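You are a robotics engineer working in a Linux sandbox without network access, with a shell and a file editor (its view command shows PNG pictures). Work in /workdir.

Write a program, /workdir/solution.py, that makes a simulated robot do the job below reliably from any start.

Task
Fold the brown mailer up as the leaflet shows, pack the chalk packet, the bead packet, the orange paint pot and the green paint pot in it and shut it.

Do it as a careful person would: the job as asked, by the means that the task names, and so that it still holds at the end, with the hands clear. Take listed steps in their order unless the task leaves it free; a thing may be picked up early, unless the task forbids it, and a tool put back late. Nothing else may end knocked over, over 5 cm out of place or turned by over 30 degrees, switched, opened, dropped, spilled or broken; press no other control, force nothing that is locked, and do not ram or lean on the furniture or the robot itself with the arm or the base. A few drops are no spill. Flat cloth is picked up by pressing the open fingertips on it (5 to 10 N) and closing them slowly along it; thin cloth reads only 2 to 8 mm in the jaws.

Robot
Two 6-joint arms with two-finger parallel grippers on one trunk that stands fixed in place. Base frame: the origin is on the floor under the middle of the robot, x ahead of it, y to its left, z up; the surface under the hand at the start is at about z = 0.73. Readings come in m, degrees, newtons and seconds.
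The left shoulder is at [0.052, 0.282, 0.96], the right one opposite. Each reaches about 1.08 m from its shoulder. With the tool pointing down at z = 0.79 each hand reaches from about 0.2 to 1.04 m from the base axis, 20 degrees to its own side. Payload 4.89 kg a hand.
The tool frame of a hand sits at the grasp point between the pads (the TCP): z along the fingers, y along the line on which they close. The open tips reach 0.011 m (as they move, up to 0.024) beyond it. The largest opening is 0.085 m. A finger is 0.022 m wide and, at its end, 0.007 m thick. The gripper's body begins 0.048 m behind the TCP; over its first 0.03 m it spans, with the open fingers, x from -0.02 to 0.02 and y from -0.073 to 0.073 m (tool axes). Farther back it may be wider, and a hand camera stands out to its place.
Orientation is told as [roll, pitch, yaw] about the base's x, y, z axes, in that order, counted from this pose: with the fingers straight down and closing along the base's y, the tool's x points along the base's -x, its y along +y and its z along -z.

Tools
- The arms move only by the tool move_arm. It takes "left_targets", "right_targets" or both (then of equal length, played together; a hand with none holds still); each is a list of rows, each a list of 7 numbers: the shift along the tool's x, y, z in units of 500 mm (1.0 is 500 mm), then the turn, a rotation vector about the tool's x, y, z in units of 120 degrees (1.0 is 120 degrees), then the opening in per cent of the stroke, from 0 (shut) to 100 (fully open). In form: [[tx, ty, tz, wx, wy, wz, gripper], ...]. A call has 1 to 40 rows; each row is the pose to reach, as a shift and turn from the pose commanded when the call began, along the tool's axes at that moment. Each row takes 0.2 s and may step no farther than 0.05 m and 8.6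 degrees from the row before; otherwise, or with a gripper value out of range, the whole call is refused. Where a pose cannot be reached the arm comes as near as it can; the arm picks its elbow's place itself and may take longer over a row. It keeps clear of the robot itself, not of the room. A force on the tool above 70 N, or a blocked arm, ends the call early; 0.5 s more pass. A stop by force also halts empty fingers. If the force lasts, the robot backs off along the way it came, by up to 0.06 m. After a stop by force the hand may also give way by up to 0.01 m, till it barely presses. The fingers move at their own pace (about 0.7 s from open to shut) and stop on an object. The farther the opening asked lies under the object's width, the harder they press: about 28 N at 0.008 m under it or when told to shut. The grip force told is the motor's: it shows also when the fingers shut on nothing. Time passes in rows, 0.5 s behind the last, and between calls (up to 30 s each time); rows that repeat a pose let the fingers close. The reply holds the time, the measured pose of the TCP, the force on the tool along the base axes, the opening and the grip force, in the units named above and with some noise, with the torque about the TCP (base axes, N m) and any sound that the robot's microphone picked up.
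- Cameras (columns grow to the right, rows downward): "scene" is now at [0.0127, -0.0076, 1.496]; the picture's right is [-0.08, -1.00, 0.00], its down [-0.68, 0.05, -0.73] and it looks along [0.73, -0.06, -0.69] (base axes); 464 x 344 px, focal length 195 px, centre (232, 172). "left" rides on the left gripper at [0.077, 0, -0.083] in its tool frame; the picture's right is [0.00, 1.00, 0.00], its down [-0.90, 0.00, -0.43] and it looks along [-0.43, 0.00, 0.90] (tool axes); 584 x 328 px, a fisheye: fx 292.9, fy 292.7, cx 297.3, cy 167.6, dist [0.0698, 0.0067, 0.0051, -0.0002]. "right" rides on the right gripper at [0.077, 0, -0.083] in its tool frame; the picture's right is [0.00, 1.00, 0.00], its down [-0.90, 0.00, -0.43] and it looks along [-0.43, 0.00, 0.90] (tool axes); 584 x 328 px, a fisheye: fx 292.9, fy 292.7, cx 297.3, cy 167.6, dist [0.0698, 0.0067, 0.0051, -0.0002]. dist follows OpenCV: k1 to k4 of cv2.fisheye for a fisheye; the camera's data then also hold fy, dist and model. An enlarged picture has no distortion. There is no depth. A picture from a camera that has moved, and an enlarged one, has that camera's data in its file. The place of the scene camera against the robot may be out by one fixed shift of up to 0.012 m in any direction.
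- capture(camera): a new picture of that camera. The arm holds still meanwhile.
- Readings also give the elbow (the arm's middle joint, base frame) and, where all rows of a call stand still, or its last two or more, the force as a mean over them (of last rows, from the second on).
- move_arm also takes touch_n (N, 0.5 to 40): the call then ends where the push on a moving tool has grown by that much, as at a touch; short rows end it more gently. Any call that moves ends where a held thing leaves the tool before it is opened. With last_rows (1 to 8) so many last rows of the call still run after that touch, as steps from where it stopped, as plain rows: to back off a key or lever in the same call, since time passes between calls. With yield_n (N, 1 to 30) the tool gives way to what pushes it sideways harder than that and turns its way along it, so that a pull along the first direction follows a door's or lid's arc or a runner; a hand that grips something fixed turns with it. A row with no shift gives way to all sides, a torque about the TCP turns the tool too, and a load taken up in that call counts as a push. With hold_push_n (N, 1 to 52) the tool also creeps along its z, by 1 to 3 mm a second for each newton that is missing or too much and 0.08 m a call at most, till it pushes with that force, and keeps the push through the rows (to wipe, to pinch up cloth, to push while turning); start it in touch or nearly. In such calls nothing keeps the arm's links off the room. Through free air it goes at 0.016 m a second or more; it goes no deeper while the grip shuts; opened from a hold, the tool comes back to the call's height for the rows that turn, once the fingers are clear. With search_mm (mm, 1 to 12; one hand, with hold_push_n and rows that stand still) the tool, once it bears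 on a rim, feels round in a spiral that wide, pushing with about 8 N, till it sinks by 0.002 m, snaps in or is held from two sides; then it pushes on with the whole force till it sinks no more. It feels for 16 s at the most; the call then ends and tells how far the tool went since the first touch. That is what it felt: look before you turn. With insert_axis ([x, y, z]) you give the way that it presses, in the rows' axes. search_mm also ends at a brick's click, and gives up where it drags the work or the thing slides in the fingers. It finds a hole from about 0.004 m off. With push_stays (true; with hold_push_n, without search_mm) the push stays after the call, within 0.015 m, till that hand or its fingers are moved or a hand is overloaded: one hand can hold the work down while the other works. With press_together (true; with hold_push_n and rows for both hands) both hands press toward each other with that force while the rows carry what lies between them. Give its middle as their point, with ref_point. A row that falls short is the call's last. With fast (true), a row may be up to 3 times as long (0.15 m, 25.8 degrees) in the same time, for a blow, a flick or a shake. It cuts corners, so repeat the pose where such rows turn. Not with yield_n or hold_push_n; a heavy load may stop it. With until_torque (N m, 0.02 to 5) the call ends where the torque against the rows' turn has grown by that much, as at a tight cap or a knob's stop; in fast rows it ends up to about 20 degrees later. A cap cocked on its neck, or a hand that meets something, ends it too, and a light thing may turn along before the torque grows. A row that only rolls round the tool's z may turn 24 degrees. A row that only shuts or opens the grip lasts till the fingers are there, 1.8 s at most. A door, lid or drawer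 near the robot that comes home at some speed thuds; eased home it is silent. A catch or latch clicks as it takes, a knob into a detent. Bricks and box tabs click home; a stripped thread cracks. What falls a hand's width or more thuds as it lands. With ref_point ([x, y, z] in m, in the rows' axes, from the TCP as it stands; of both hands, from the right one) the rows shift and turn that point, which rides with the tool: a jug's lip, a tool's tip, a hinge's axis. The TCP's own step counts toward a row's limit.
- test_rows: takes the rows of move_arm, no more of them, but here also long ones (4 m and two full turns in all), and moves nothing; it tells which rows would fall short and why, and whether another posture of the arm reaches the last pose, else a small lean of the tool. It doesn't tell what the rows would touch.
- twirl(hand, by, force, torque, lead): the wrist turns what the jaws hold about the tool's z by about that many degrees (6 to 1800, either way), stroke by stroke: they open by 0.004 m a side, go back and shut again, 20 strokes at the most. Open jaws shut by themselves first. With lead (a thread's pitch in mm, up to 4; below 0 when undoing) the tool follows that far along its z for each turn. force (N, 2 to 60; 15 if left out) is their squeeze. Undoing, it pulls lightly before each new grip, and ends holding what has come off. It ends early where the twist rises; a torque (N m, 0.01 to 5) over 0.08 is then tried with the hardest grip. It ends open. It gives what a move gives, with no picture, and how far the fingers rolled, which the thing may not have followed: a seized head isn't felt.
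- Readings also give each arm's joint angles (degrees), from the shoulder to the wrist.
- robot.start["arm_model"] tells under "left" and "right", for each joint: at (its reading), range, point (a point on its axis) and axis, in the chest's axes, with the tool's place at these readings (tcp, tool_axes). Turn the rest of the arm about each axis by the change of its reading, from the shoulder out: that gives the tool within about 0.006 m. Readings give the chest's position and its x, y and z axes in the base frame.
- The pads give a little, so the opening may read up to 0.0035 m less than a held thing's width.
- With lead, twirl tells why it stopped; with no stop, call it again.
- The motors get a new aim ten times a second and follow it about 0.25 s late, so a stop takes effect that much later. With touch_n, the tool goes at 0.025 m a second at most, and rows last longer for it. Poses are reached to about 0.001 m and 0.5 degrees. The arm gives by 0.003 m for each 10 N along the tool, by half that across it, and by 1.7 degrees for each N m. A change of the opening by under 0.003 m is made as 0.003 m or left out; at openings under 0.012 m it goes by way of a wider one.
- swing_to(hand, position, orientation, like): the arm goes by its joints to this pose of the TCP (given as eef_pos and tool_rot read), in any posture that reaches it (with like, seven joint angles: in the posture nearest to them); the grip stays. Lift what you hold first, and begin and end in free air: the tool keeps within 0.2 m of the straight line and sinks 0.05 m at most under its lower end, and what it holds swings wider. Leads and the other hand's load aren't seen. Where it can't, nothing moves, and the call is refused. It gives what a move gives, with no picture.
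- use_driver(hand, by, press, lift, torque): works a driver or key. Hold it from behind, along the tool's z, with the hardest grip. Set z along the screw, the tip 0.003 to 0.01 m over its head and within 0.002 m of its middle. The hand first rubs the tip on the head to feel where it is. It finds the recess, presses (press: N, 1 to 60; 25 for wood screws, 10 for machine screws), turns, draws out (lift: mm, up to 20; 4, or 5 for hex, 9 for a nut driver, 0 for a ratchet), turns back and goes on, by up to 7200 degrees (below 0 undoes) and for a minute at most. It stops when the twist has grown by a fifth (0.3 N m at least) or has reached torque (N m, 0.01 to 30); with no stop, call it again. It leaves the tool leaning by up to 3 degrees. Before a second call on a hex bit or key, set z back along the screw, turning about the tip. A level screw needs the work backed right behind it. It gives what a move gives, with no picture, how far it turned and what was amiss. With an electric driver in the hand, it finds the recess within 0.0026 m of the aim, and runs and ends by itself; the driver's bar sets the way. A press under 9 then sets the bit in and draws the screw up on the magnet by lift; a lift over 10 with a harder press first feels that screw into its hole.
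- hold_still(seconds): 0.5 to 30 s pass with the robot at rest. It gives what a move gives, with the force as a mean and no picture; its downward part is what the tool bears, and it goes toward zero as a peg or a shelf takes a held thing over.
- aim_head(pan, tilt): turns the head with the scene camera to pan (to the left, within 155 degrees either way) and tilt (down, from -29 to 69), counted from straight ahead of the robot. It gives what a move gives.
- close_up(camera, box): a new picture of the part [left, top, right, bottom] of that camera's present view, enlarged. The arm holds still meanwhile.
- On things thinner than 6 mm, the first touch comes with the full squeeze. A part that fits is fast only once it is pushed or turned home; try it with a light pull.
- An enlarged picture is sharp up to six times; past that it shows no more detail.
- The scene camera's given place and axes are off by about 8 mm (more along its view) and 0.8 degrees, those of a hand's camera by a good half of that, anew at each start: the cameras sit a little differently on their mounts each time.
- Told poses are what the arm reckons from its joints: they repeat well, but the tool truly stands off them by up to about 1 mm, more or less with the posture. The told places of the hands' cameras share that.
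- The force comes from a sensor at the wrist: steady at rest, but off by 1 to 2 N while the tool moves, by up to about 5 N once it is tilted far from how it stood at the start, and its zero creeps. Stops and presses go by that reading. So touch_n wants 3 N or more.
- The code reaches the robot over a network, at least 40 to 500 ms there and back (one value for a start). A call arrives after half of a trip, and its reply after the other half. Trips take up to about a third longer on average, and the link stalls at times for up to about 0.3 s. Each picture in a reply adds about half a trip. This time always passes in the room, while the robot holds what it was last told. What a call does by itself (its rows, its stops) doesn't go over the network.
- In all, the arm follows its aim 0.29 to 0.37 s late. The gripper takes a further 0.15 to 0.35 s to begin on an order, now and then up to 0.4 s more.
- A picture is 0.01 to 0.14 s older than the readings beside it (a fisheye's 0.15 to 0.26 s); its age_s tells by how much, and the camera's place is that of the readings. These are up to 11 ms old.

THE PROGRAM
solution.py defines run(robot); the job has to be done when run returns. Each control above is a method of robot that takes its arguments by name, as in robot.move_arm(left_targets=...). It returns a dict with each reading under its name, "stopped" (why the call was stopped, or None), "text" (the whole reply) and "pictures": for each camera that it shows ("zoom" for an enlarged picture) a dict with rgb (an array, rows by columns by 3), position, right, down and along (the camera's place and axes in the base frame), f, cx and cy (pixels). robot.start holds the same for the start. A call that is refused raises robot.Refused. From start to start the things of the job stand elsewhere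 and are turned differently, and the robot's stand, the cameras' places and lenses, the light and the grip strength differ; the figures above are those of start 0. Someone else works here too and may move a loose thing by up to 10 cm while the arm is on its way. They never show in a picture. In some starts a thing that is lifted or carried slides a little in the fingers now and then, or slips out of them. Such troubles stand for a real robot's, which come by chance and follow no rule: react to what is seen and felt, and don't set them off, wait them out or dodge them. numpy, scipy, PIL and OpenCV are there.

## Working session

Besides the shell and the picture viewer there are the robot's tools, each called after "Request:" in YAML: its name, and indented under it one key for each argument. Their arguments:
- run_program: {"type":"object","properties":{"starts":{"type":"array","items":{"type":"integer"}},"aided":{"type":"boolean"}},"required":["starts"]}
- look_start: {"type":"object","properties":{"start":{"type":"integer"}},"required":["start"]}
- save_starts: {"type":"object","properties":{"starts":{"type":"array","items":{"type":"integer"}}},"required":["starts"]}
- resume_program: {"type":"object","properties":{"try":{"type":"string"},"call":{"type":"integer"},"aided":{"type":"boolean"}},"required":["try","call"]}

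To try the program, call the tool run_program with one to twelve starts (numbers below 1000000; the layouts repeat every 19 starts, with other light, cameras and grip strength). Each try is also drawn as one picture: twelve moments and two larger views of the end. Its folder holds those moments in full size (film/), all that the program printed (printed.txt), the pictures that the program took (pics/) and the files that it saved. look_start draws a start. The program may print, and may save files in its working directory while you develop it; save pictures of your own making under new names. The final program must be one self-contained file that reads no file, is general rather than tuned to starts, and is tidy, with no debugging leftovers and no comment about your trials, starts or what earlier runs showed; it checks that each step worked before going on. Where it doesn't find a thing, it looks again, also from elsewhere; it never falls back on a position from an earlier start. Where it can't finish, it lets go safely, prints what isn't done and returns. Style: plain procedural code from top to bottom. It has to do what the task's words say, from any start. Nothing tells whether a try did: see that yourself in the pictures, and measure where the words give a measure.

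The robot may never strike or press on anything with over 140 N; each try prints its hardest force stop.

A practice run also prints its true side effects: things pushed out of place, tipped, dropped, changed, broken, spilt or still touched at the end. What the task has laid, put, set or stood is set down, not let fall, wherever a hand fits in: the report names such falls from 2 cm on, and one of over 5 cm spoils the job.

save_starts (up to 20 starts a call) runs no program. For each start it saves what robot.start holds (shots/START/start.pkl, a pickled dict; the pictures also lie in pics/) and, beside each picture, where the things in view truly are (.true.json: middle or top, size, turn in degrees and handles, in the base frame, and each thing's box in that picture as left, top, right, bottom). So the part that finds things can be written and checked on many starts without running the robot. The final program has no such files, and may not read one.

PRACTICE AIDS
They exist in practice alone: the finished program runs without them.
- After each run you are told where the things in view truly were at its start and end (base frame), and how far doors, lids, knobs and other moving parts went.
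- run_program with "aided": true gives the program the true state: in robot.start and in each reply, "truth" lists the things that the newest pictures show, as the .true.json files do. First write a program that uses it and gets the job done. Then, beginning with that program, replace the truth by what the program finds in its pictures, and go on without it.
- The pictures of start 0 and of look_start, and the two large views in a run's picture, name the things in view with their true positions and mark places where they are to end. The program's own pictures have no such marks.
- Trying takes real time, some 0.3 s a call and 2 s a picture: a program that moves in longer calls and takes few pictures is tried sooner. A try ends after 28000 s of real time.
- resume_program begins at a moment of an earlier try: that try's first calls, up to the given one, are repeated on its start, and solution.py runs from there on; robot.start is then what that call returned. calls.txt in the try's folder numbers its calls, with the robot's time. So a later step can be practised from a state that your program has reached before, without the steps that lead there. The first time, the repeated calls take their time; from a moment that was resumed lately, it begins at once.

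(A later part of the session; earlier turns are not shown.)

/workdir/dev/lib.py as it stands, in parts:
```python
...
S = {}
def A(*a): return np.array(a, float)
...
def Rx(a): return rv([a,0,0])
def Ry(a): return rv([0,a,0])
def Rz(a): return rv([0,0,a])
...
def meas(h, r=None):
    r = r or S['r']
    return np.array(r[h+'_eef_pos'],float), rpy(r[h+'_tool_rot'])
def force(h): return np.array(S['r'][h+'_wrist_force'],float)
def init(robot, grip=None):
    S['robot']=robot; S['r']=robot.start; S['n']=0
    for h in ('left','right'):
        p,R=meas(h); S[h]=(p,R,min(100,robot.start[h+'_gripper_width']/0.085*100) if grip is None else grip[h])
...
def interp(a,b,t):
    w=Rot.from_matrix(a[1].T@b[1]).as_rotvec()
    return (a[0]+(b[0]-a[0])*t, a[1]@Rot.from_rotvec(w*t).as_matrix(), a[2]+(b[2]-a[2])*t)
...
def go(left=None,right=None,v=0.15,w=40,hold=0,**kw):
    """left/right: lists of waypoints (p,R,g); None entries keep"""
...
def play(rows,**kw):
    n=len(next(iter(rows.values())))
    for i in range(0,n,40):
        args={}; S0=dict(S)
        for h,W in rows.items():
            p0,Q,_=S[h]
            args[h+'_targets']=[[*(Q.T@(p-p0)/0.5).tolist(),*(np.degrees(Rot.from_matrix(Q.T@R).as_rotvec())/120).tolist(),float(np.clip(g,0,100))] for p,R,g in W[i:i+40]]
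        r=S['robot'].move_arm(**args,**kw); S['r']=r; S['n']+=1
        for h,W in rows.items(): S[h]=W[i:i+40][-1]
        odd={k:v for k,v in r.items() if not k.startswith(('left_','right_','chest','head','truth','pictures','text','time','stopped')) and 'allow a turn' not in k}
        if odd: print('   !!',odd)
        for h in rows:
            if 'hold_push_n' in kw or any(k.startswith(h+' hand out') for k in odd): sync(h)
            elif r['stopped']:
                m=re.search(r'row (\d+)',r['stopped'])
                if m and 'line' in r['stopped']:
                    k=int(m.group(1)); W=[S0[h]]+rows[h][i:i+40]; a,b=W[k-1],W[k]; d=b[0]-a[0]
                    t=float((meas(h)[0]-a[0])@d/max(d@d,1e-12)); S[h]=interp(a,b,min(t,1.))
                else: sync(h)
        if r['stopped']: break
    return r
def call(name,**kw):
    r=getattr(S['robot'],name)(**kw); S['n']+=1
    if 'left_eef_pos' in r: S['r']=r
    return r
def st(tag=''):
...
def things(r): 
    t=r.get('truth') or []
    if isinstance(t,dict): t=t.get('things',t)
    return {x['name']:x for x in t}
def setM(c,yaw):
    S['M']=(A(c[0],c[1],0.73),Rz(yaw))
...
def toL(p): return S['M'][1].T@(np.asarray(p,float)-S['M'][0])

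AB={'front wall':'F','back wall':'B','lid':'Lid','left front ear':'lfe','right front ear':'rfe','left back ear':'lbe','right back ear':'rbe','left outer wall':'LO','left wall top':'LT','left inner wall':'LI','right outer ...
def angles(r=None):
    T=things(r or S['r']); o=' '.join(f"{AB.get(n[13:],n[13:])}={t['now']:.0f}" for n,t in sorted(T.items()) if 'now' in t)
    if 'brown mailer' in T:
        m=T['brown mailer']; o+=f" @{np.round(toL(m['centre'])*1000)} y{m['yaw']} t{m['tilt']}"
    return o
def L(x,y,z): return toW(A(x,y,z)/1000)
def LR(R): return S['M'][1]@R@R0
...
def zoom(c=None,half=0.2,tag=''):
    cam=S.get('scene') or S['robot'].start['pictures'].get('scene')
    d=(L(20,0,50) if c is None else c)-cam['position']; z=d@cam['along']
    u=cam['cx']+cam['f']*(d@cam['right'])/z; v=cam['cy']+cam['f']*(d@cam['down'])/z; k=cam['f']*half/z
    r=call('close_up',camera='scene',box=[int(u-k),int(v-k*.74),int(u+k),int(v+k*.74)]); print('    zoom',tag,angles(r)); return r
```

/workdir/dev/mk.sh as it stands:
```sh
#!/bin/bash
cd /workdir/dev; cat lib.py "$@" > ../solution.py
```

```bash
cd /workdir; cat $(ls -d runs/* | tail -1)/printed.txt | cut -c1-220
```

```text
[1]  t=3.4 | L [ 0.3 59.4 35.6] e=[ 0.3 -0.6  0.6] F=[-0.3  0.4 -0.3] w=0.0 | R [  -0.6 -239.6   35.3] e=[-0.5  0.5  0.3] F=[-0.1 -0.1  0.4] w=0.0
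B=-0 F=0 lbe=0 lfe=-0 LI=0 LO=-0 LT=0 RI=0 RO=-0 RT=0 @[0. 0. 1.] y-93.0 t0
[2] touchR t=5.0 | L [ 0.4 59.3 34.7] e=[ 0.4 -0.7 -0.3] F=[-0.2  0.8 -0.1] w=0.0 | R [  -0.6 -239.9   23.9] e=[-0.6  0.2  0. ] F=[ 0.  -0.3  0.7] w=0.0 STOP stopped in row 1 (right hand): the force on the tool changed b
[3]  t=6.4 | L [ 0.3 59.3 34.8] e=[ 0.3 -0.7 -0.2] F=[-0.2  0.7  0. ] w=0.0 | R [  -0.6 -239.9   23.9] e=[-0.6  0.2 -0.2] F=[-0.6 -0.1  0.6] w=0.0
[4] touchL t=7.8 | L [ 0.2 59.4 26.7] e=[ 0.2 -0.6  0. ] F=[ 0.7 -0.8  1. ] w=0.0 | R [  -0.6 -239.9   23.9] e=[-0.6  0.2 -0.2] F=[-1.  -0.9  1.7] w=0.0 STOP stopped in row 1 (left hand): the force on the tool changed by
[5] push t=10.5 | L [ 0.2 59.3 26.4] e=[0. 0. 0.] F=[-4.2  0.5 15.9] w=0.0 | R [  -0.9 -239.9   24.1] e=[-0.9  0.2  0. ] F=[0.  0.  0.3] w=0.0
[6] y-235.0 t=11.9 | L [ 0.2 59.3 26.4] e=[0. 0. 0.] F=[-4.   0.1 15.9] w=0.0 | R [  -0.7 -234.9   23.8] e=[-0.7  0.2 -0.3] F=[-0.1 -0.2 -0.3] w=0.0
[7] y-234.5 t=13.3 | L [ 0.3 59.3 26.4] e=[0.1 0.  0. ] F=[-3.8  0.4 15.6] w=0.0 | R [  -0.7 -234.9   23.9] e=[-0.7 -0.3 -0.2] F=[-0.2 -0.3  0. ] w=0.0
[8] y-234.0 t=14.7 | L [ 0.3 59.3 26.4] e=[0.1 0.  0. ] F=[-3.9  0.3 15.7] w=0.0 | R [  -1.1 -234.2   24.1] e=[-1.2 -0.1  0. ] F=[-0.2  0.1 -0.4] w=0.0
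[9] y-233.5 t=16.1 | L [ 0.3 59.3 26.4] e=[0.1 0.  0. ] F=[-3.7  0.3 15.6] w=0.0 | R [  -1.1 -234.2   24.1] e=[-1.2 -0.6  0. ] F=[-0.2  0.  -0.4] w=0.0
[10] y-233.0 t=17.5 | L [ 0.3 59.3 26.4] e=[0.1 0.  0. ] F=[-3.8  0.4 15.8] w=0.0 | R [  -1.1 -233.    24.5] e=[-1.1  0.1  0.4] F=[ 0.1 -0.1 -0.5] w=0.0
[11] y-232.5 t=18.9 | L [ 0.4 59.3 26.4] e=[0.2 0.  0. ] F=[-3.5  0.4 15.5] w=0.0 | R [  -0.6 -232.5   24.3] e=[-0.6  0.1  0.2] F=[-0.4 -0.2 -0.1] w=0.0
[12] y-232.0 t=20.3 | L [ 0.4 59.3 26.4] e=[0.2 0.  0. ] F=[-3.7  0.6 15.5] w=0.0 | R [  -0.6 -232.5   24.2] e=[-0.7 -0.4  0.1] F=[-0.4 -0.2 -0.2] w=0.0
[13] y-231.5 t=21.7 | L [ 0.4 59.3 26.5] e=[0.2 0.  0.1] F=[-3.5  0.4 15.5] w=0.0 | R [  -0.8 -231.7   25. ] e=[-0.8 -0.1  0.9] F=[-0.1 -0.6  0.4] w=0.0
[14] y-231.0 t=23.1 | L [ 0.4 59.3 26.5] e=[0.2 0.  0.1] F=[-3.3  0.3 15.2] w=0.0 | R [  -0.9 -231.1   25.3] e=[-0.9 -0.   1.2] F=[-0.6 -1.8  2.7] w=0.0
[15] y-230.5 t=24.5 | L [ 0.5 59.3 26.5] e=[0.3 0.  0.1] F=[-3.3  0.3 15.6] w=0.0 | R [  -0.9 -231.1   25.3] e=[-0.9 -0.5  1.2] F=[-0.4 -2.   2.5] w=0.0
[16] y-230.0 t=25.9 | L [ 0.5 59.3 26.5] e=[0.3 0.  0.1] F=[-3.4  0.5 15.3] w=0.0 | R [  -0.6 -230.5   26.1] e=[-0.7 -0.5  2. ] F=[-0.8 -2.2  3.3] w=0.0
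[17] a10 t=27.8 | L [ 0.5 59.3 26.5] e=[0.3 0.  0.1] F=[-3.2  0.4 15.2] w=0.0 | R [  -0.7 -229.    35.5] e=[-0.7  0.1 -0.1] F=[-0.6 -0.4  0.1] w=0.0
B=0 F=0 lbe=0 lfe=0 LI=-0 LO=0 LT=-0 RI=-0 RO=0 RT=-0 @[1. 0. 1.] y-94.0 t0
[18] a20 t=29.6 | L [ 0.5 59.3 26.5] e=[0.3 0.  0.1] F=[-3.2  0.3 15.3] w=0.0 | R [  -1.1 -226.3   46.8] e=[-1.1 -0.2  0.1] F=[-0.6 -0.1  0.2] w=0.0
B=0 F=0 lbe=0 lfe=0 LI=-0 LO=0 LT=-0 RI=-0 RO=0 RT=-0 @[1. 0. 1.] y-94.0 t0
[19] a30 t=31.4 | L [ 0.6 59.3 26.5] e=[0.4 0.  0.1] F=[-3.4  0.3 15.1] w=0.0 | R [  -1.1 -221.4   57.3] e=[-1.1 -0.1  0.2] F=[-0.6  0.  -0.1] w=0.0
B=0 F=0 lbe=0 lfe=0 LI=-0 LO=0 LT=-0 RI=-0 RO=0 RT=-0 @[1. 0. 1.] y-94.0 t0
[20] a45 t=33.3 | L [ 0.6 59.3 26.5] e=[0.4 0.  0.1] F=[-3.1  0.3 15.2] w=0.0 | R [  -0.8 -210.3   70.8] e=[-0.8  0.4  0. ] F=[-0.2 -0.3  0. ] w=0.0
B=0 F=0 lbe=0 lfe=0 LI=-0 LO=0 LT=-0 RI=-0 RO=0 RT=-0 @[1. 0. 1.] y-94.0 t0
[21] a60 t=35.4 | L [ 0.6 59.3 26.5] e=[0.4 0.  0.1] F=[-3.2  0.5 15.3] w=0.0 | R [  -1.3 -196.3   80.9] e=[-1.3  0.7 -0.4] F=[ 0.  -0.3  0.1] w=0.0
B=0 F=0 lbe=0 lfe=0 LI=-0 LO=0 LT=-0 RI=-0 RO=0 RT=-0 @[1. 0. 1.] y-94.0 t0
    zoom  B=0 F=0 lbe=0 lfe=0 LI=-0 LO=0 LT=-0 RI=-0 RO=0 RT=-0 @[1. 0. 1.] y-94.0 t0
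[23]  t=37.1 | L [ 0.6 59.3 26.5] e=[0.4 0.  0.1] F=[-3.2  1.3 15.3] w=0.0 | R [  -1.2 -259.4   84. ] e=[-1.2  0.6  0.1] F=[-0.7 -0.1  0.4] w=0.0
    zoom  B=0 F=0 lbe=0 lfe=0 LI=-0 LO=0 LT=-0 RI=-0 RO=0 RT=-0 @[1. 0. 1.] y-94.0 t0
B=0 F=0 lbe=0 lfe=0 LI=-0 LO=0 LT=-0 RI=0 RO=-0 RT=-0 @[1. 0. 1.] y-94.0 t0
```

```bash
cd /workdir/dev; cat >> lib.py <<'E'
def tipz(g):
    return np.interp(g,[0,25,50,75,100],[24,23.8,21.8,17.6,11])/1000
def tip(q,R,g,side=0,dy=0.):
    """pose that puts the inner bottom edge of finger `side` (+1: tool +y) at local q (mm)"""
    return (L(*q)-R@A(0,side*(g*0.000425+dy/1000),tipz(g)),R,g)
def tipat(h,side=0):
    p,R=meas(h); g=S[h][2]
    return toL(p+R@A(0,side*g*0.000425,tipz(g)))*1000
E
cat > e2.py <<'E'
def run(robot):
    init(robot)
    T=things(robot.start); m=T['brown mailer']; setM(m['centre'],m['yaw']+90)
    RL=LR(Rz(-90)); RR=LR(Rx(5))
    go(left=(L(0,60,35),RL,0),right=tip((0,-235,10),RR,100,-1)); 
    go(right=tip((0,-235,-5),RR,100,-1),touch_n=4); st('touchR')
    zr=tipat('right',-1)[2]; print(tipat('right',-1))
    go(right=tip((0,-235,zr+.2),RR,100,-1),hold=2)
    go(left=(L(0,60,15),None,0),touch_n=5)
    go(left=(None,None,0),hold=8,hold_push_n=15,push_stays=True)
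    for y in np.arange(-228,-219.9,1):
        go(right=tip((0,y,zr+.2),RR,100,-1),hold=2); print(y,tipat('right',-1),force('right'),S['r']['right_gripper_width'])
        if force('right')[1]<-4: break
    for a in (10,20,30,40,50,60):
        W=[]
        for b in np.linspace(a-10,a,4)[1:]:
            W.append(tip((0,y+66*(1-np.cos(np.radians(b))),zr+.2+66*np.sin(np.radians(b))),RR,100,-1))
        go(right=W,v=0.03,hold=2); print(a,tipat('right',-1),force('right'),angles())
    zoom(L(0,-120,30),0.17)
    go(right=tip((0,y-10,zr+100),RR,100,-1)); zoom(L(0,-120,30),0.17)
    call('hold_still',seconds=10); print(angles())
E
./mk.sh e2.py
```

```text
(no output)
```

Request:
run_program:
  starts: [17]
  aided: true

```text
start 17: the program ran to its end; ended at 43 s after 21 calls; force stops 0; side effects: kit is still touched; picture: runs/007_start17/film.png
truly, at the start (base frame, m): brown mailer middle [0.696, 0.162, 0.731], turned -93.0 degrees; chalk packet middle [0.723, -0.224, 0.744], turned 45.0 degrees; brown mailer inside top [0.7, 0.162, 0.733], turned -93.0 degrees; bead packet middle [0.774, -0.173, 0.745], turned 45.0 degrees; orange paint pot middle [0.799, -0.299, 0.746], turned 45.0 degrees; green paint pot middle [0.85, -0.249, 0.746], turned 45.0 degrees; brown mailer front wall middle [0.605, 0.167, 0.731], turned to 0.0 degrees (shut 90.0, open 0.0); brown mailer left front ear middle [0.613, 0.281, 0.731], turned to -0.0 degrees (shut 90.0, open 0.0); brown mailer right front ear middle [0.599, 0.054, 0.731], turned to -0.0 degrees (shut 90.0, open 0.0); brown mailer left outer wall middle [0.704, 0.285, 0.731], turned to -0.0 degrees (shut 90.0, open 0.0); brown mailer left wall top middle [0.706, 0.321, 0.731], turned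 to 0.0 degrees (shut 90.0, open 0.0); brown mailer right outer wall middle [0.689, 0.039, 0.731], turned to -0.0 degrees (shut 90.0, open 0.0); brown mailer left inner wall middle [0.708, 0.356, 0.731], turned to 0.0 degrees (shut 90.0, open 0.0); brown mailer back wall middle [0.788, 0.156, 0.731], turned to -0.0 degrees (shut 90.0, open 0.0); brown mailer right wall top middle [0.687, 0.003, 0.731], turned to 0.0 degrees (shut 90.0, open 0.0); brown mailer left back ear middle [0.793, 0.27, 0.731], turned to 0.0 degrees (shut 90.0, open 0.0)
truly, at the end (base frame, m): brown mailer middle [0.697, 0.162, 0.731], turned -94.0 degrees; chalk packet middle [0.723, -0.224, 0.744], turned 45.0 degrees; brown mailer inside top [0.701, 0.162, 0.733], turned -94.0 degrees; bead packet middle [0.774, -0.173, 0.745], turned 45.0 degrees; orange paint pot middle [0.799, -0.299, 0.746], turned 45.0 degrees; green paint pot middle [0.85, -0.249, 0.746], turned 45.0 degrees; brown mailer left outer wall middle [0.705, 0.285, 0.731], turned to 0.0 degrees (shut 90.0, open 0.0); brown mailer right inner wall middle [0.685, -0.03, 0.744], turned to 14.3 degrees (shut 90.0, open 0.0); brown mailer left wall top middle [0.707, 0.321, 0.732], turned to -0.0 degrees (shut 90.0, open 0.0); brown mailer left front ear middle [0.614, 0.281, 0.732], turned to 0.0 degrees (shut 90.0, open 0.0); brown mailer left back ear middle [0.794, 0.27, 0.731], turned to 0.0 degrees (shut 90.0, open 0.0); brown mailer front wall middle [0.606, 0.168, 0.731], turned to 0.0 degrees (shut 90.0, open 0.0); brown mailer back wall middle [0.788, 0.157, 0.731], turned to 0.0 degrees (shut 90.0, open 0.0); brown mailer right wall top middle [0.687, 0.003, 0.732], turned to 6.7 degrees (shut 90.0, open 0.0);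 brown mailer right outer wall middle [0.689, 0.039, 0.732], turned to 0.0 degrees (shut 90.0, open 0.0); brown mailer left inner wall middle [0.709, 0.356, 0.732], turned to -0.0 degrees (shut 90.0, open 0.0)
truly, parts that move: brown mailer front wall turns from 90 (shut) to 0 (open) degrees: 0 at the start, 0 to 0 on the way, 0 at the end; brown mailer left front ear turns from 90 (shut) to 0 (open) degrees: -0 at the start, -0 to -0 on the way, 0 at the end; brown mailer right front ear turns from 90 (shut) to 0 (open) degrees: -0 at the start, -0 to -0 on the way, 0 at the end; brown mailer left outer wall turns from 90 (shut) to 0 (open) degrees: -0 at the start, -0 to -0 on the way, 0 at the end; brown mailer left wall top turns from 90 (shut) to 0 (open) degrees: 0 at the start, 0 to 0 on the way, -0 at the end; brown mailer right outer wall turns from 90 (shut) to 0 (open) degrees: -0 at the start, -0 to 1.8 on the way, 0 at the end; brown mailer left inner wall turns from 90 (shut) to 0 (open) degrees: 0 at the start, 0 to 0 on the way, -0 at the end; brown mailer back wall turns from 90 (shut) to 0 (open) degrees: -0 at the start, -0 to -0 on the way, 0 at the end
[2] touchR t=5.1 | L [ 0.2 60.  35.3] e=[ 0.2 -0.   0.3] F=[ 0.1  0.6 -0.5] w=0.0 | R [  -0.3 -193.4   14.7] e=[-0.3  0.3  0. ] F=[-0.1  0.8  1.3] w=85.1 STOP stopped in row 1 (right hand): the force on the tool changed by as muc
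[  -0.16   -234.8604    0.327 ]
-228.0 [  -0.4112 -228.1139    0.3823] [-0.1 -0.4  0.2] 0.0851
-227.0 [  -0.6632 -227.1258    0.7823] [-0.6 -0.5  0.3] 0.0851
-226.0 [  -0.7208 -226.0273    0.2823] [ 0.1 -0.6  0.6] 0.0851
-225.0 [  -0.7574 -225.3282    0.3823] [ 0.  -0.8 -0.1] 0.0851
-224.0 [  -0.7677 -225.1538    0.6546] [-0.1 -2.9 -0.5] 0.0851
-223.0 [  -0.5508 -224.9637    0.427 ] [-0.6 -6.1 -0.4] 0.0851
10 [  -0.6057 -223.885    11.5995] [-0.8 -6.6  0.3] B=0 F=0 lbe=0 lfe=0 LO=0 LT=-0 rbe=-0 RI=4 RO=1 RT=4 @[1. 0. 1.] y-93.0 t0
20 [  -0.0754 -221.1573   22.8995] [-0.3 -6.2  1.1] B=0 F=0 lbe=0 lfe=0 LO=0 LT=-0 rbe=-0 RI=8 RO=2 RT=8 @[1. 0. 1.] y-93.0 t0
30 [  -0.4172 -216.0695   33.6994] [-1.  -6.7  1.4] B=0 F=0 lbe=0 lfe=0 LO=0 LT=-0 rbe=-0 RI=14 RO=1 RT=14 @[1. 0. 1.] y-93.0 t0
40 [  -0.2275 -208.7532   43.4994] [-1.4 -5.6  2.5] B=0 F=0 lbe=0 lfe=0 LO=0 LT=-0 rbe=0 RI=21 RO=-0 RT=20 @[1. 0. 1.] y-94.0 t0
50 [  -0.7396 -200.3648   51.7994] [-1.6 -4.6  2.9] B=0 F=0 lbe=0 lfe=0 LO=0 LT=-0 rfe=0 RI=28 RO=-0 RT=23 @[1. 0. 1.] y-94.0 t0
60 [  -0.2708 -190.7307   58.6994] [-0.3 -3.8  2.6] B=0 F=0 lbe=0 lfe=0 LO=0 LT=-0 rfe=0 RI=38 RO=-0 RT=23 @[1. 0. 1.] y-94.0 t0
    zoom  B=0 F=0 lbe=0 lfe=0 LO=0 LT=-0 rfe=0 RI=38 RO=-0 RT=23 @[1. 0. 1.] y-94.0 t0
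    zoom  B=0 F=0 lbe=0 lfe=0 LI=-0 LO=0 LT=-0 RI=14 RO=0 RT=7 @[1. 0. 1.] y-94.0 t0
B=0 F=0 lbe=0 lfe=0 LI=-0 LO=0 LT=-0 RI=14 RO=0 RT=7 @[1. 0. 1.] y-94.0 t0
```

```bash
cd /workdir/dev; cat >> lib.py <<'E'
def ang(*names):
    T=things(S['r']); inv={v:k for k,v in AB.items()}
    return ' '.join(f"{n}={T.get('brown mailer '+inv.get(n,n),{}).get('now')}" for n in names)
def cs(a): return np.cos(np.radians(a)),np.sin(np.radians(a))
def tq(h): return np.array(S['r'][h+'_wrist_torque'],float)
E
cat > e2.py <<'E'
def run(robot):
    init(robot)
    T=things(robot.start); m=T['brown mailer']; setM(m['centre'],m['yaw']+90)
    RL=LR(Rx(-25)@Rz(-90)); RR=LR(Ry(-5)@Rz(90))   # tool y = -X
    Y=-50
    go(left=tip((20,70,12),RL,0),right=tip((-133,Y,10),RR,100,1)); st()
    go(right=tip((-133,Y,-5),RR,100,1),touch_n=4); st('touchR')
    zr=tipat('right',1)[2]; print(tipat('right',1))
    go(right=tip((-133,Y,zr+.2),RR,100,1),hold=2)
    go(left=tip((20,70,-5),RL,0),touch_n=5)
    go(left=(None,None,0),hold=8,hold_push_n=15,push_stays=True); st()
    for x in np.arange(-125,-118,1):
        go(right=tip((x,Y,zr+.2),RR,100,1),hold=2); print(x,tipat('right',1),force('right'))
        if force('right')[0]<-4: break
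    W=[tip((x+65*(1-cs(b)[0]),Y,zr+.2+65*cs(b)[1]),RR,100,1) for b in np.linspace(0,45,10)[1:]]
    go(right=W,v=0.03,hold=2); print(tipat('right',1),force('right'),angles())
    go(right=[tip((-130,Y,46),RR,100,1),tip((-135,Y,5),RR,100,1)],v=0.05,hold=2); print('free',ang('F','rfe'))
    for a in (60,75,90,100,110,120,135,150):
        z=35 if a<140 else 25
        xx=-59-65*cs(a)[0] if a<=90 else -59-z/np.tan(np.radians(a))
        go(right=[tip((-115,Y,15),RR,100,1),tip((-100,Y,z),RR,100,1),tip((xx-1.5,Y,z),RR,100,1)],v=0.05,hold=5); print(a,ang('F'),force('right'),tq('right'))
        go(right=[tip((-130,Y,z),RR,100,1)],v=0.05,hold=5); print('   free',ang('F'),force('right'),tq('right'))
        if a in (90,150):
            call('hold_still',seconds=20); print('   later',ang('F'))
    zoom(L(0,-0,30),0.2)
E
./mk.sh e2.py
```

```text
(no output)
```

Request:
run_program:
  starts: [17]
  aided: true

```text
start 17: the program ran to its end; ended at 128 s after 33 calls; force stops 0; side effects: kit is still touched; picture: runs/008_start17/film.png
truly, at the start (base frame, m): brown mailer middle [0.696, 0.162, 0.731], turned -93.0 degrees; chalk packet middle [0.723, -0.224, 0.744], turned 45.0 degrees; brown mailer inside top [0.7, 0.162, 0.733], turned -93.0 degrees; bead packet middle [0.774, -0.173, 0.745], turned 45.0 degrees; orange paint pot middle [0.799, -0.299, 0.746], turned 45.0 degrees; green paint pot middle [0.85, -0.249, 0.746], turned 45.0 degrees; brown mailer front wall middle [0.605, 0.167, 0.731], turned to 0.0 degrees (shut 90.0, open 0.0); brown mailer left front ear middle [0.613, 0.281, 0.731], turned to -0.0 degrees (shut 90.0, open 0.0); brown mailer right front ear middle [0.599, 0.054, 0.731], turned to -0.0 degrees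 (shut 90.0, open 0.0); brown mailer left outer wall middle [0.704, 0.285, 0.731], turned to -0.0 degrees (shut 90.0, open 0.0); brown mailer left wall top middle [0.706, 0.321, 0.731], turned to 0.0 degrees (shut 90.0, open 0.0); brown mailer right outer wall middle [0.689, 0.039, 0.731], turned to -0.0 degrees (shut 90.0, open 0.0); brown mailer left inner wall middle [0.708, 0.356, 0.731], turned to 0.0 degrees (shut 90.0, open 0.0); brown mailer back wall middle [0.788, 0.156, 0.731], turned to -0.0 degrees (shut 90.0, open 0.0); brown mailer right wall top middle [0.687, 0.003, 0.731], turned to 0.0 degrees (shut 90.0, open 0.0); brown mailer left back ear middle [0.793, 0.27, 0.731], turned to 0.0 degrees (shut 90.0, open 0.0)
truly, at the end (base frame, m): brown mailer middle [0.699, 0.16, 0.731], turned -93.0 degrees; chalk packet middle [0.723, -0.224, 0.744], turned 45.0 degrees; brown mailer inside top [0.703, 0.159, 0.733], turned -93.0 degrees; bead packet middle [0.774, -0.173, 0.745], turned 45.0 degrees; orange paint pot middle [0.799, -0.299, 0.746], turned 45.0 degrees; green paint pot middle [0.85, -0.249, 0.746], turned 45.0 degrees; brown mailer left outer wall middle [0.705, 0.283, 0.732], turned to 0.0 degrees (shut 90.0, open 0.0); brown mailer front wall middle [0.608, 0.164, 0.732], turned to 1.0 degrees (shut 90.0, open 0.0); brown mailer right front ear middle [0.603, 0.051, 0.732], turned to -0.0 degrees (shut 90.0, open 0.0); brown mailer left back ear middle [0.795, 0.269, 0.732], turned to 0.0 degrees (shut 90.0, open 0.0); brown mailer left wall top middle [0.707, 0.319, 0.732], turned to -0.0 degrees (shut 90.0, open 0.0); brown mailer back wall middle [0.79, 0.155, 0.731], turned to 0.0 degrees (shut 90.0, open 0.0); brown mailer left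 front ear middle [0.615, 0.278, 0.732], turned to -0.0 degrees (shut 90.0, open 0.0); brown mailer left inner wall middle [0.709, 0.354, 0.732], turned to -0.0 degrees (shut 90.0, open 0.0); brown mailer right outer wall middle [0.692, 0.036, 0.732], turned to -0.0 degrees (shut 90.0, open 0.0); brown mailer right wall top middle [0.691, 0.0, 0.732], turned to 0.0 degrees (shut 90.0, open 0.0)
truly, parts that move: brown mailer front wall turns from 90 (shut) to 0 (open) degrees: 0 at the start, 0 to 1.1 on the way, 1 at the end; brown mailer left front ear turns from 90 (shut) to 0 (open) degrees: -0 at the start, -0 to -0 on the way, -0 at the end; brown mailer right front ear turns from 90 (shut) to 0 (open) degrees: -0 at the start, -0 to -0 on the way, -0 at the end; brown mailer left outer wall turns from 90 (shut) to 0 (open) degrees: -0 at the start, -0 to -0 on the way, 0 at the end; brown mailer left wall top turns from 90 (shut) to 0 (open) degrees: 0 at the start, 0 to 0 on the way, -0 at the end; brown mailer right outer wall turns from 90 (shut) to 0 (open) degrees: -0 at the start, -0 to -0 on the way, -0 at the end; brown mailer left inner wall turns from 90 (shut) to 0 (open) degrees: 0 at the start, 0 to 0 on the way, -0 at the end; brown mailer back wall turns from 90 (shut) to 0 (open) degrees: -0 at the start, -0 to -0 on the way, 0 at the end
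[1]  t=4.2 | L [20.1 80.3 33.8] e=[0.1 0.1 0. ] F=[ 0.4 -0.6 -0.2] w=0.0 | R [-92.1 -49.4  25. ] e=[-0.5  0.6  0.3] F=[-0.3  0.1  0.2] w=85.1
[2] touchR t=5.8 | L [20.  80.2 33.7] e=[ 0.   0.  -0.1] F=[ 0.6 -0.5 -0.2] w=0.0 | R [-92.  -49.4  14.8] e=[-0.4  0.6  0. ] F=[-0.3 -0.6  1. ] w=85.1 STOP stopped in row 1 (right hand): the force on the tool changed by as muc
[-133.4466  -49.3848    0.21  ]
[5]  t=11.1 | L [20.9 79.2 28.2] e=[0. 0. 0.] F=[-4.   3.5 15.6] w=0.0 | R [-92.5 -49.4  14.9] e=[-0.9  0.6 -0.2] F=[-1.1 -0.1 -0.1] w=85.1
-125 [-125.6589  -49.8805    0.2655] [-0.4  0.2  0.1]
-124 [-124.7497  -50.0332    0.5655] [-0.5  0.   0. ]
-123 [-123.2831  -49.3298    0.4656] [-1.  -0.4 -0.3]
-122 [-122.6682  -49.6237    0.6655] [-0.8 -0.2 -0.1]
-121 [-122.2839  -49.7302    0.3377] [-2.3 -0.1  0.7]
-120 [-121.521   -49.6586    0.51  ] [-4.  -1.7  0.1]
-119 [-120.5804  -50.3849    0.41  ] [-3.8 -1.   0. ]
[-100.6251  -49.8704   46.5655] [-0.9 -0.1 -0.4] B=0 F=1 lbe=0 lfe=0 LI=-0 LO=0 LT=-0 rfe=0 RO=0 RT=0 @[ 3. -2.  1.] y-93.0 t0
free F=1.1 rfe=-0.0
60 F=1.1 [-0.9 -0.4 -0.4] [ 0.03 -0.13 -0.01]
   free F=1.1 [-0.5 -0.3 -0.2] [ 0.05 -0.08  0.01]
75 F=1.1 [-0.8 -0.2 -0.2] [ 0.02 -0.11  0.  ]
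   free F=1.1 [-0.5 -0.2 -0.2] [ 0.03 -0.07  0.  ]
90 F=1.1 [-0.9 -0.2  0.1] [ 0.02 -0.13  0.  ]
   free F=1.1 [ 0.1 -0.3 -0.4] [0.05 0.02 0.  ]
   later F=1.1
100 F=1.1 [-1.  -0.1 -0.2] [-0.01 -0.14  0.  ]
   free F=1.0 [ 0.1 -0.4 -0.4] [0.06 0.01 0.  ]
110 F=1.0 [-0.9  0.  -0.1] [-0.02 -0.11 -0.01]
   free F=1.0 [ 0.1  0.  -0.2] [-0.01  0.   -0.01]
120 F=1.0 [-0.4  0.1 -0.1] [-0.05 -0.06 -0.01]
   free F=1.0 [-0.2 -0.4 -0.6] [ 0.05 -0.04  0.01]
135 F=1.0 [-0.8 -0.1 -0.1] [-0.01 -0.11 -0.01]
   free F=1.0 [-0.3 -0.4 -0.3] [ 0.06 -0.04 -0.01]
150 F=1.0 [-0.7  0.3 -0.3] [-0.07 -0.09 -0.01]
   free F=1.0 [-0.5 -0.1 -0.2] [ 0.02 -0.06  0.  ]
   later F=1.0
    zoom  B=0 F=1 lbe=0 lfe=-0 LI=-0 LO=0 LT=-0 rfe=-0 RO=-0 RT=0 @[ 3. -2.  1.] y-93.0 t0
```

```bash
cd /workdir; head -14 $(ls -d runs/* | tail -1)/printed.txt | cut -c1-220
```

```text
[1]  t=4.2 | L [20.1 80.3 33.8] e=[0.1 0.1 0. ] F=[ 0.4 -0.6 -0.2] w=0.0 | R [-92.1 -49.4  25. ] e=[-0.5  0.6  0.3] F=[-0.3  0.1  0.2] w=85.1
[2] touchR t=5.8 | L [20.  80.2 33.7] e=[ 0.   0.  -0.1] F=[ 0.6 -0.5 -0.2] w=0.0 | R [-92.  -49.4  14.8] e=[-0.4  0.6  0. ] F=[-0.3 -0.6  1. ] w=85.1 STOP stopped in row 1 (right hand): the force on the tool changed by 
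[-133.4466  -49.3848    0.21  ]
[5]  t=11.1 | L [20.9 79.2 28.2] e=[0. 0. 0.] F=[-4.   3.5 15.6] w=0.0 | R [-92.5 -49.4  14.9] e=[-0.9  0.6 -0.2] F=[-1.1 -0.1 -0.1] w=85.1
-125 [-125.6589  -49.8805    0.2655] [-0.4  0.2  0.1]
-124 [-124.7497  -50.0332    0.5655] [-0.5  0.   0. ]
-123 [-123.2831  -49.3298    0.4656] [-1.  -0.4 -0.3]
-122 [-122.6682  -49.6237    0.6655] [-0.8 -0.2 -0.1]
-121 [-122.2839  -49.7302    0.3377] [-2.3 -0.1  0.7]
-120 [-121.521   -49.6586    0.51  ] [-4.  -1.7  0.1]
-119 [-120.5804  -50.3849    0.41  ] [-3.8 -1.   0. ]
[-100.6251  -49.8704   46.5655] [-0.9 -0.1 -0.4] B=0 F=1 lbe=0 lfe=0 LI=-0 LO=0 LT=-0 rfe=0 RO=0 RT=0 @[ 3. -2.  1.] y-93.0 t0
free F=1.1 rfe=-0.0
60 F=1.1 [-0.9 -0.4 -0.4] [ 0.03 -0.13 -0.01]
```

```bash
cd /workdir/dev; cat > e2.py <<'E'
def run(robot):
    init(robot)
    T=things(robot.start); m=T['brown mailer']; setM(m['centre'],m['yaw']+90)
    RL=LR(Rx(-25)@Rz(-90))
    Y=-40
    R=lambda a: LR(Ry(-2+a)@Rz(90))   # tool y = -X ; inner finger is side -1
    go(right=tip((-50,Y,12),R(0),95,-1)); st()
    go(right=tip((-50,Y,-5),R(0),95,-1),touch_n=4); st('touchR')
    z=tipat('right',-1)[2]; print(tipat('right',-1),tipat('right',1))
    W=[tip((-50-(95-g)*.425,Y,z-2.5),R(0),g,-1) for g in (95,95,92,89,86,83,80,77,77,77)]
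    go(right=W,hold=3); st('closed'); print(tq('right'),angles())
    x=-50-18*.425
    for a in (10,20,30,40):
        go(right=[tip((x,Y,z-2.5),R(b),77,-1) for b in np.linspace(a-10,a,4)[1:]],hold=2); print(a,ang('F'),force('right'),tq('right'),S['r']['right_gripper_width'])
    zoom(L(0,-0,30),0.2)
    RR=R(0)
    go(right=[tip((x,Y,z+2),R(40),100,-1),tip((x+5,Y,50),R(40),100,-1),tip((-135,Y,50),RR,100,1)]); print('free',angles())
    go(left=tip((20,70,12),RL,0)); go(left=tip((20,70,-5),RL,0),touch_n=5)
    go(left=(None,None,0),hold=8,hold_push_n=25,push_stays=True); st()
    go(right=[tip((-135,Y,5),RR,100,1)])
    for a in (60,75,90,100,110,120,135,150):
        z=35 if a<140 else 25
        xx=-59-65*cs(a)[0] if a<=90 else -59-z/np.tan(np.radians(a))
        go(right=[tip((-120,Y,8),RR,100,1),tip((-100,Y,z),RR,100,1),tip((xx-1.5,Y,z),RR,100,1)],v=0.05,hold=5); print(a,ang('F'),force('right'),tq('right'))
        go(right=[tip((-130,Y,z),RR,100,1)],v=0.05,hold=5); print('   free',ang('F'),force('right'),tq('right'))
        if a in (90,150):
            call('hold_still',seconds=20); print('   later',ang('F'))
    zoom(L(0,-0,30),0.2)
E
./mk.sh e2.py
```

```text
(no output)
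```

Request:
run_program:
  starts: [17]
  aided: true

```text
start 17: the program ran to its end; ended at 127 s after 32 calls; force stops 0; side effects: kit is still touched; picture: runs/009_start17/film.png
truly, at the start (base frame, m): brown mailer middle [0.696, 0.162, 0.731], turned -93.0 degrees; chalk packet middle [0.723, -0.224, 0.744], turned 45.0 degrees; brown mailer inside top [0.7, 0.162, 0.733], turned -93.0 degrees; bead packet middle [0.774, -0.173, 0.745], turned 45.0 degrees; orange paint pot middle [0.799, -0.299, 0.746], turned 45.0 degrees; green paint pot middle [0.85, -0.249, 0.746], turned 45.0 degrees; brown mailer front wall middle [0.605, 0.167, 0.731], turned to 0.0 degrees (shut 90.0, open 0.0); brown mailer left front ear middle [0.613, 0.281, 0.731], turned to -0.0 degrees (shut 90.0, open 0.0); brown mailer right front ear middle [0.599, 0.054, 0.731], turned to -0.0 degrees (shut 90.0, open 0.0); brown mailer left outer wall middle [0.704, 0.285, 0.731], turned to -0.0 degrees (shut 90.0, open 0.0); brown mailer left wall top middle [0.706, 0.321, 0.731], turned to 0.0 degrees (shut 90.0, open 0.0); brown mailer right outer wall middle [0.689, 0.039, 0.731], turned to -0.0 degrees (shut 90.0, open 0.0); brown mailer left inner wall middle [0.708, 0.356, 0.731], turned to 0.0 degrees (shut 90.0, open 0.0); brown mailer back wall middle [0.788, 0.156, 0.731], turned to -0.0 degrees (shut 90.0, open 0.0); brown mailer right wall top middle [0.687, 0.003, 0.731], turned to 0.0 degrees (shut 90.0, open 0.0); brown mailer left back ear middle [0.793, 0.27, 0.731], turned to 0.0 degrees (shut 90.0, open 0.0)
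truly, at the end (base frame, m): brown mailer middle [0.698, 0.159, 0.731], turned -94.0 degrees; chalk packet middle [0.723, -0.224, 0.744], turned 45.0 degrees; brown mailer inside top [0.702, 0.159, 0.733], turned -94.0 degrees; bead packet middle [0.774, -0.173, 0.745], turned 45.0 degrees; orange paint pot middle [0.799, -0.299, 0.746], turned 45.0 degrees; green paint pot middle [0.85, -0.249, 0.746], turned 45.0 degrees; brown mailer front wall middle [0.607, 0.165, 0.732], turned to 0.0 degrees (shut 90.0, open 0.0); brown mailer left outer wall middle [0.706, 0.282, 0.732], turned to 0.1 degrees (shut 90.0, open 0.0); brown mailer right front ear middle [0.601, 0.051, 0.732], turned to -0.0 degrees (shut 90.0, open 0.0); brown mailer left back ear middle [0.795, 0.267, 0.732], turned to 0.1 degrees (shut 90.0, open 0.0); brown mailer left wall top middle [0.708, 0.318, 0.732], turned to -0.0 degrees (shut 90.0, open 0.0); brown mailer back wall middle [0.79, 0.153, 0.731], turned to 0.0 degrees (shut 90.0, open 0.0); brown mailer left front ear middle [0.615, 0.278, 0.732], turned to 0.0 degrees (shut 90.0, open 0.0); brown mailer left inner wall middle [0.71, 0.353, 0.732], turned to -0.0 degrees (shut 90.0, open 0.0); brown mailer right outer wall middle [0.69, 0.036, 0.732], turned to -0.0 degrees (shut 90.0, open 0.0); brown mailer right wall top middle [0.688, 0.0, 0.732], turned to -0.0 degrees (shut 90.0, open 0.0)
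truly, parts that move: brown mailer front wall turns from 90 (shut) to 0 (open) degrees: 0 at the start, 0 to 0 on the way, 0 at the end; brown mailer left front ear turns from 90 (shut) to 0 (open) degrees: -0 at the start, -0 to -0 on the way, 0 at the end; brown mailer right front ear turns from 90 (shut) to 0 (open) degrees: -0 at the start, -0 to -0 on the way, -0 at the end; brown mailer left outer wall turns from 90 (shut) to 0 (open) degrees: -0 at the start, -0 to 0.1 on the way, 0.1 at the end; brown mailer left wall top turns from 90 (shut) to 0 (open) degrees: 0 at the start, 0 to 0 on the way, -0 at the end; brown mailer right outer wall turns from 90 (shut) to 0 (open) degrees: -0 at the start, -0 to -0 on the way, -0 at the end; brown mailer left inner wall turns from 90 (shut) to 0 (open) degrees: 0 at the start, 0 to 0 on the way, -0 at the end; brown mailer back wall turns from 90 (shut) to 0 (open) degrees: -0 at the start, -0 to -0 on the way, 0 at the end
y 0.023 m and 3.0 degrees)'}
[2] touchR t=5.0 | L [-130.    36.4  274.1] e=[ 0.  -0.1 -0.1] F=[-0.1  0.1  0.7] w=85.1 | R [-98.5 -80.2  60.3] e=[0. 0. 0.] F=[-0.3  0.   0.2] w=82.5
[-58.3976 -87.462   49.4678] [-137.7929  -73.0335   46.5088]
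   !! {'right hand out of reach, approached as far as the arm can': 'row 1 (row 1: the arm would meet the other arm; short by 0.021 m and 5.0 degrees)'}
[3] closed t=6.0 | L [-130.    36.4  274.2] e=[ 0.  -0.1  0. ] F=[-0.1  0.1  0.4] w=85.1 | R [-98.5 -80.2  60.3] e=[0. 0. 0.] F=[ 0.  -0.2  0.5] w=82.5
[0.03 0.   0.  ] B=-0 F=0 lfe=-0 LO=-0 LT=0 rbe=0 rfe=-0 RI=0 RO=-0 RT=0 @[0. 0. 1.] y-93.0 t0
   !! {'right hand out of reach, approached as far as the arm can': 'row 1 (row 1: the arm would meet the other arm; short by 0.021 m and 5.0 degrees)'}
10 F=0.0 [-0.4  0.3 -0.1] [-0.06 -0.07  0.  ] 0.0651
   !! {'right hand out of reach, approached as far as the arm can': 'row 1 (row 1: the arm would meet the other arm; short by 0.012 m and 4.0 degrees)'}
20 F=0.0 [-0.2  0.1  0.2] [-0.02 -0.04  0.  ] 0.0651
30 F=0.0 [1.8 0.3 1.6] [-0.06  0.1   0.04] 0.0651
40 F=0.0 [2.4 0.3 2.1] [-0.05  0.07  0.05] 0.0651
    zoom  B=-0 F=0 lfe=-0 LO=-0 LT=0 rbe=0 rfe=-0 RI=0 RO=-0 RT=0 @[0. 0. 1.] y-93.0 t0
   !! {'right hand out of reach, approached as far as the arm can': 'row 6 (row 6: the arm would meet the other arm; short by 0.002 m and 4.0 degrees)'}
free B=-0 F=0 lfe=-0 LO=-0 LT=0 rbe=0 rfe=-0 RI=0 RO=-0 RT=0 @[0. 0. 1.] y-93.0 t0
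[12]  t=22.2 | L [20.8 78.2 28.3] e=[0. 0. 0.] F=[-3.9  8.6 23.1] w=0.0 | R [-89.7 -40.2  69. ] e=[-0.1  0.   0.4] F=[ 1.1 -0.1  0.7] w=85.1
60 F=0.0 [-0.6 -0.2  0.2] [ 0.02 -0.08  0.  ]
   free F=0.0 [-0.2 -0.1 -0.1] [ 0.01 -0.03 -0.01]
75 F=0.0 [-0.6 -0.2  0.4] [ 0.01 -0.08  0.  ]
   free F=0.0 [-0.3  0.  -0.2] [ 0.   -0.04  0.  ]
90 F=0.0 [-0.8  0.2  0.2] [-0.04 -0.11 -0.01]
   free F=0.0 [-0.1  0.2  0.3] [-0.02 -0.01  0.  ]
   later F=0.0
100 F=0.0 [-0.8  0.2  0.3] [-0.05 -0.11  0.  ]
   free F=0.0 [0. 0. 0.] [0. 0. 0.]
110 F=0.0 [-0.6 -0.2  0.4] [ 0.02 -0.09 -0.01]
   free F=0.0 [ 0.1 -0.2  0.1] [0.03 0.   0.  ]
120 F=0.0 [-0.4  0.2  0.2] [-0.05 -0.05  0.  ]
   free F=0.0 [-0.3 -0.1 -0.4] [ 0.01 -0.05  0.  ]
135 F=0.0 [-0.1  0.2  0. ] [-0.05 -0.01 -0.01]
   free F=0.0 [ 0.1 -0.2 -0.1] [0.02 0.02 0.  ]
150 F=0.0 [-0.5  0.2  0.1] [-0.04 -0.07 -0.01]
   free F=0.0 [-0.1  0.3 -0.5] [-0.03 -0.01 -0.01]
   later F=0.0
    zoom  B=0 F=0 lbe=0 lfe=0 LI=-0 LO=0 LT=-0 rfe=-0 RO=-0 RT=-0 @[ 2. -3.  1.] y-94.0 t0
```

```bash
cd /workdir; head -14 $(ls -d runs/* | tail -1)/printed.txt | cut -c1-220
```

```text
   !! {'right hand out of reach, approached as far as the arm can': 'row 15 (row 15: the arm would meet the other arm; short by 0.026 m and 5.0 degrees)'}
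[1]  t=4.0 | L [-130.    36.6  274.1] e=[ 0.   0.1 -0.1] F=[0.1 0.4 0.5] w=85.1 | R [-98.6 -80.1  59.9] e=[0. 0. 0.] F=[ 0.  -0.1  0. ] w=82.1
   !! {'right hand out of reach, approached as far as the arm can': 'row 1 (row 1: the arm would meet the other arm; short by 0.023 m and 3.0 degrees)'}
[2] touchR t=5.0 | L [-130.    36.4  274.1] e=[ 0.  -0.1 -0.1] F=[-0.1  0.1  0.7] w=85.1 | R [-98.5 -80.2  60.3] e=[0. 0. 0.] F=[-0.3  0.   0.2] w=82.5
[-58.3976 -87.462   49.4678] [-137.7929  -73.0335   46.5088]
   !! {'right hand out of reach, approached as far as the arm can': 'row 1 (row 1: the arm would meet the other arm; short by 0.021 m and 5.0 degrees)'}
[3] closed t=6.0 | L [-130.    36.4  274.2] e=[ 0.  -0.1  0. ] F=[-0.1  0.1  0.4] w=85.1 | R [-98.5 -80.2  60.3] e=[0. 0. 0.] F=[ 0.  -0.2  0.5] w=82.5
[0.03 0.   0.  ] B=-0 F=0 lfe=-0 LO=-0 LT=0 rbe=0 rfe=-0 RI=0 RO=-0 RT=0 @[0. 0. 1.] y-93.0 t0
   !! {'right hand out of reach, approached as far as the arm can': 'row 1 (row 1: the arm would meet the other arm; short by 0.021 m and 5.0 degrees)'}
10 F=0.0 [-0.4  0.3 -0.1] [-0.06 -0.07  0.  ] 0.0651
   !! {'right hand out of reach, approached as far as the arm can': 'row 1 (row 1: the arm would meet the other arm; short by 0.012 m and 4.0 degrees)'}
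20 F=0.0 [-0.2  0.1  0.2] [-0.02 -0.04  0.  ] 0.0651
30 F=0.0 [1.8 0.3 1.6] [-0.06  0.1   0.04] 0.0651
40 F=0.0 [2.4 0.3 2.1] [-0.05  0.07  0.05] 0.0651
```

```bash
cd /workdir/dev; sed -i "s/        if odd: print('   !!',odd)/        if odd:\n            print('   !!',odd)\n            if any('out of reach' in k for k in odd) and not S.get('lenient'): raise SystemError('short')/" lib.py
sed -i "s/    go(right=tip((-50,Y,12),R(0),95,-1)); st()/    go(left=tip((20,200,100),RL,0),right=tip((-50,Y,12),R(0),95,-1)); st()/; s/; print('   free',ang('F'),force('right'),tq('right'))/; print('   free',ang('F'))/; s/    RR=R(0)/    RR=R(0)\n    if things(S['r'])['brown mailer front wall']['now']<10: return/" e2.py; ./mk.sh e2.py
```

```text
(no output)
```

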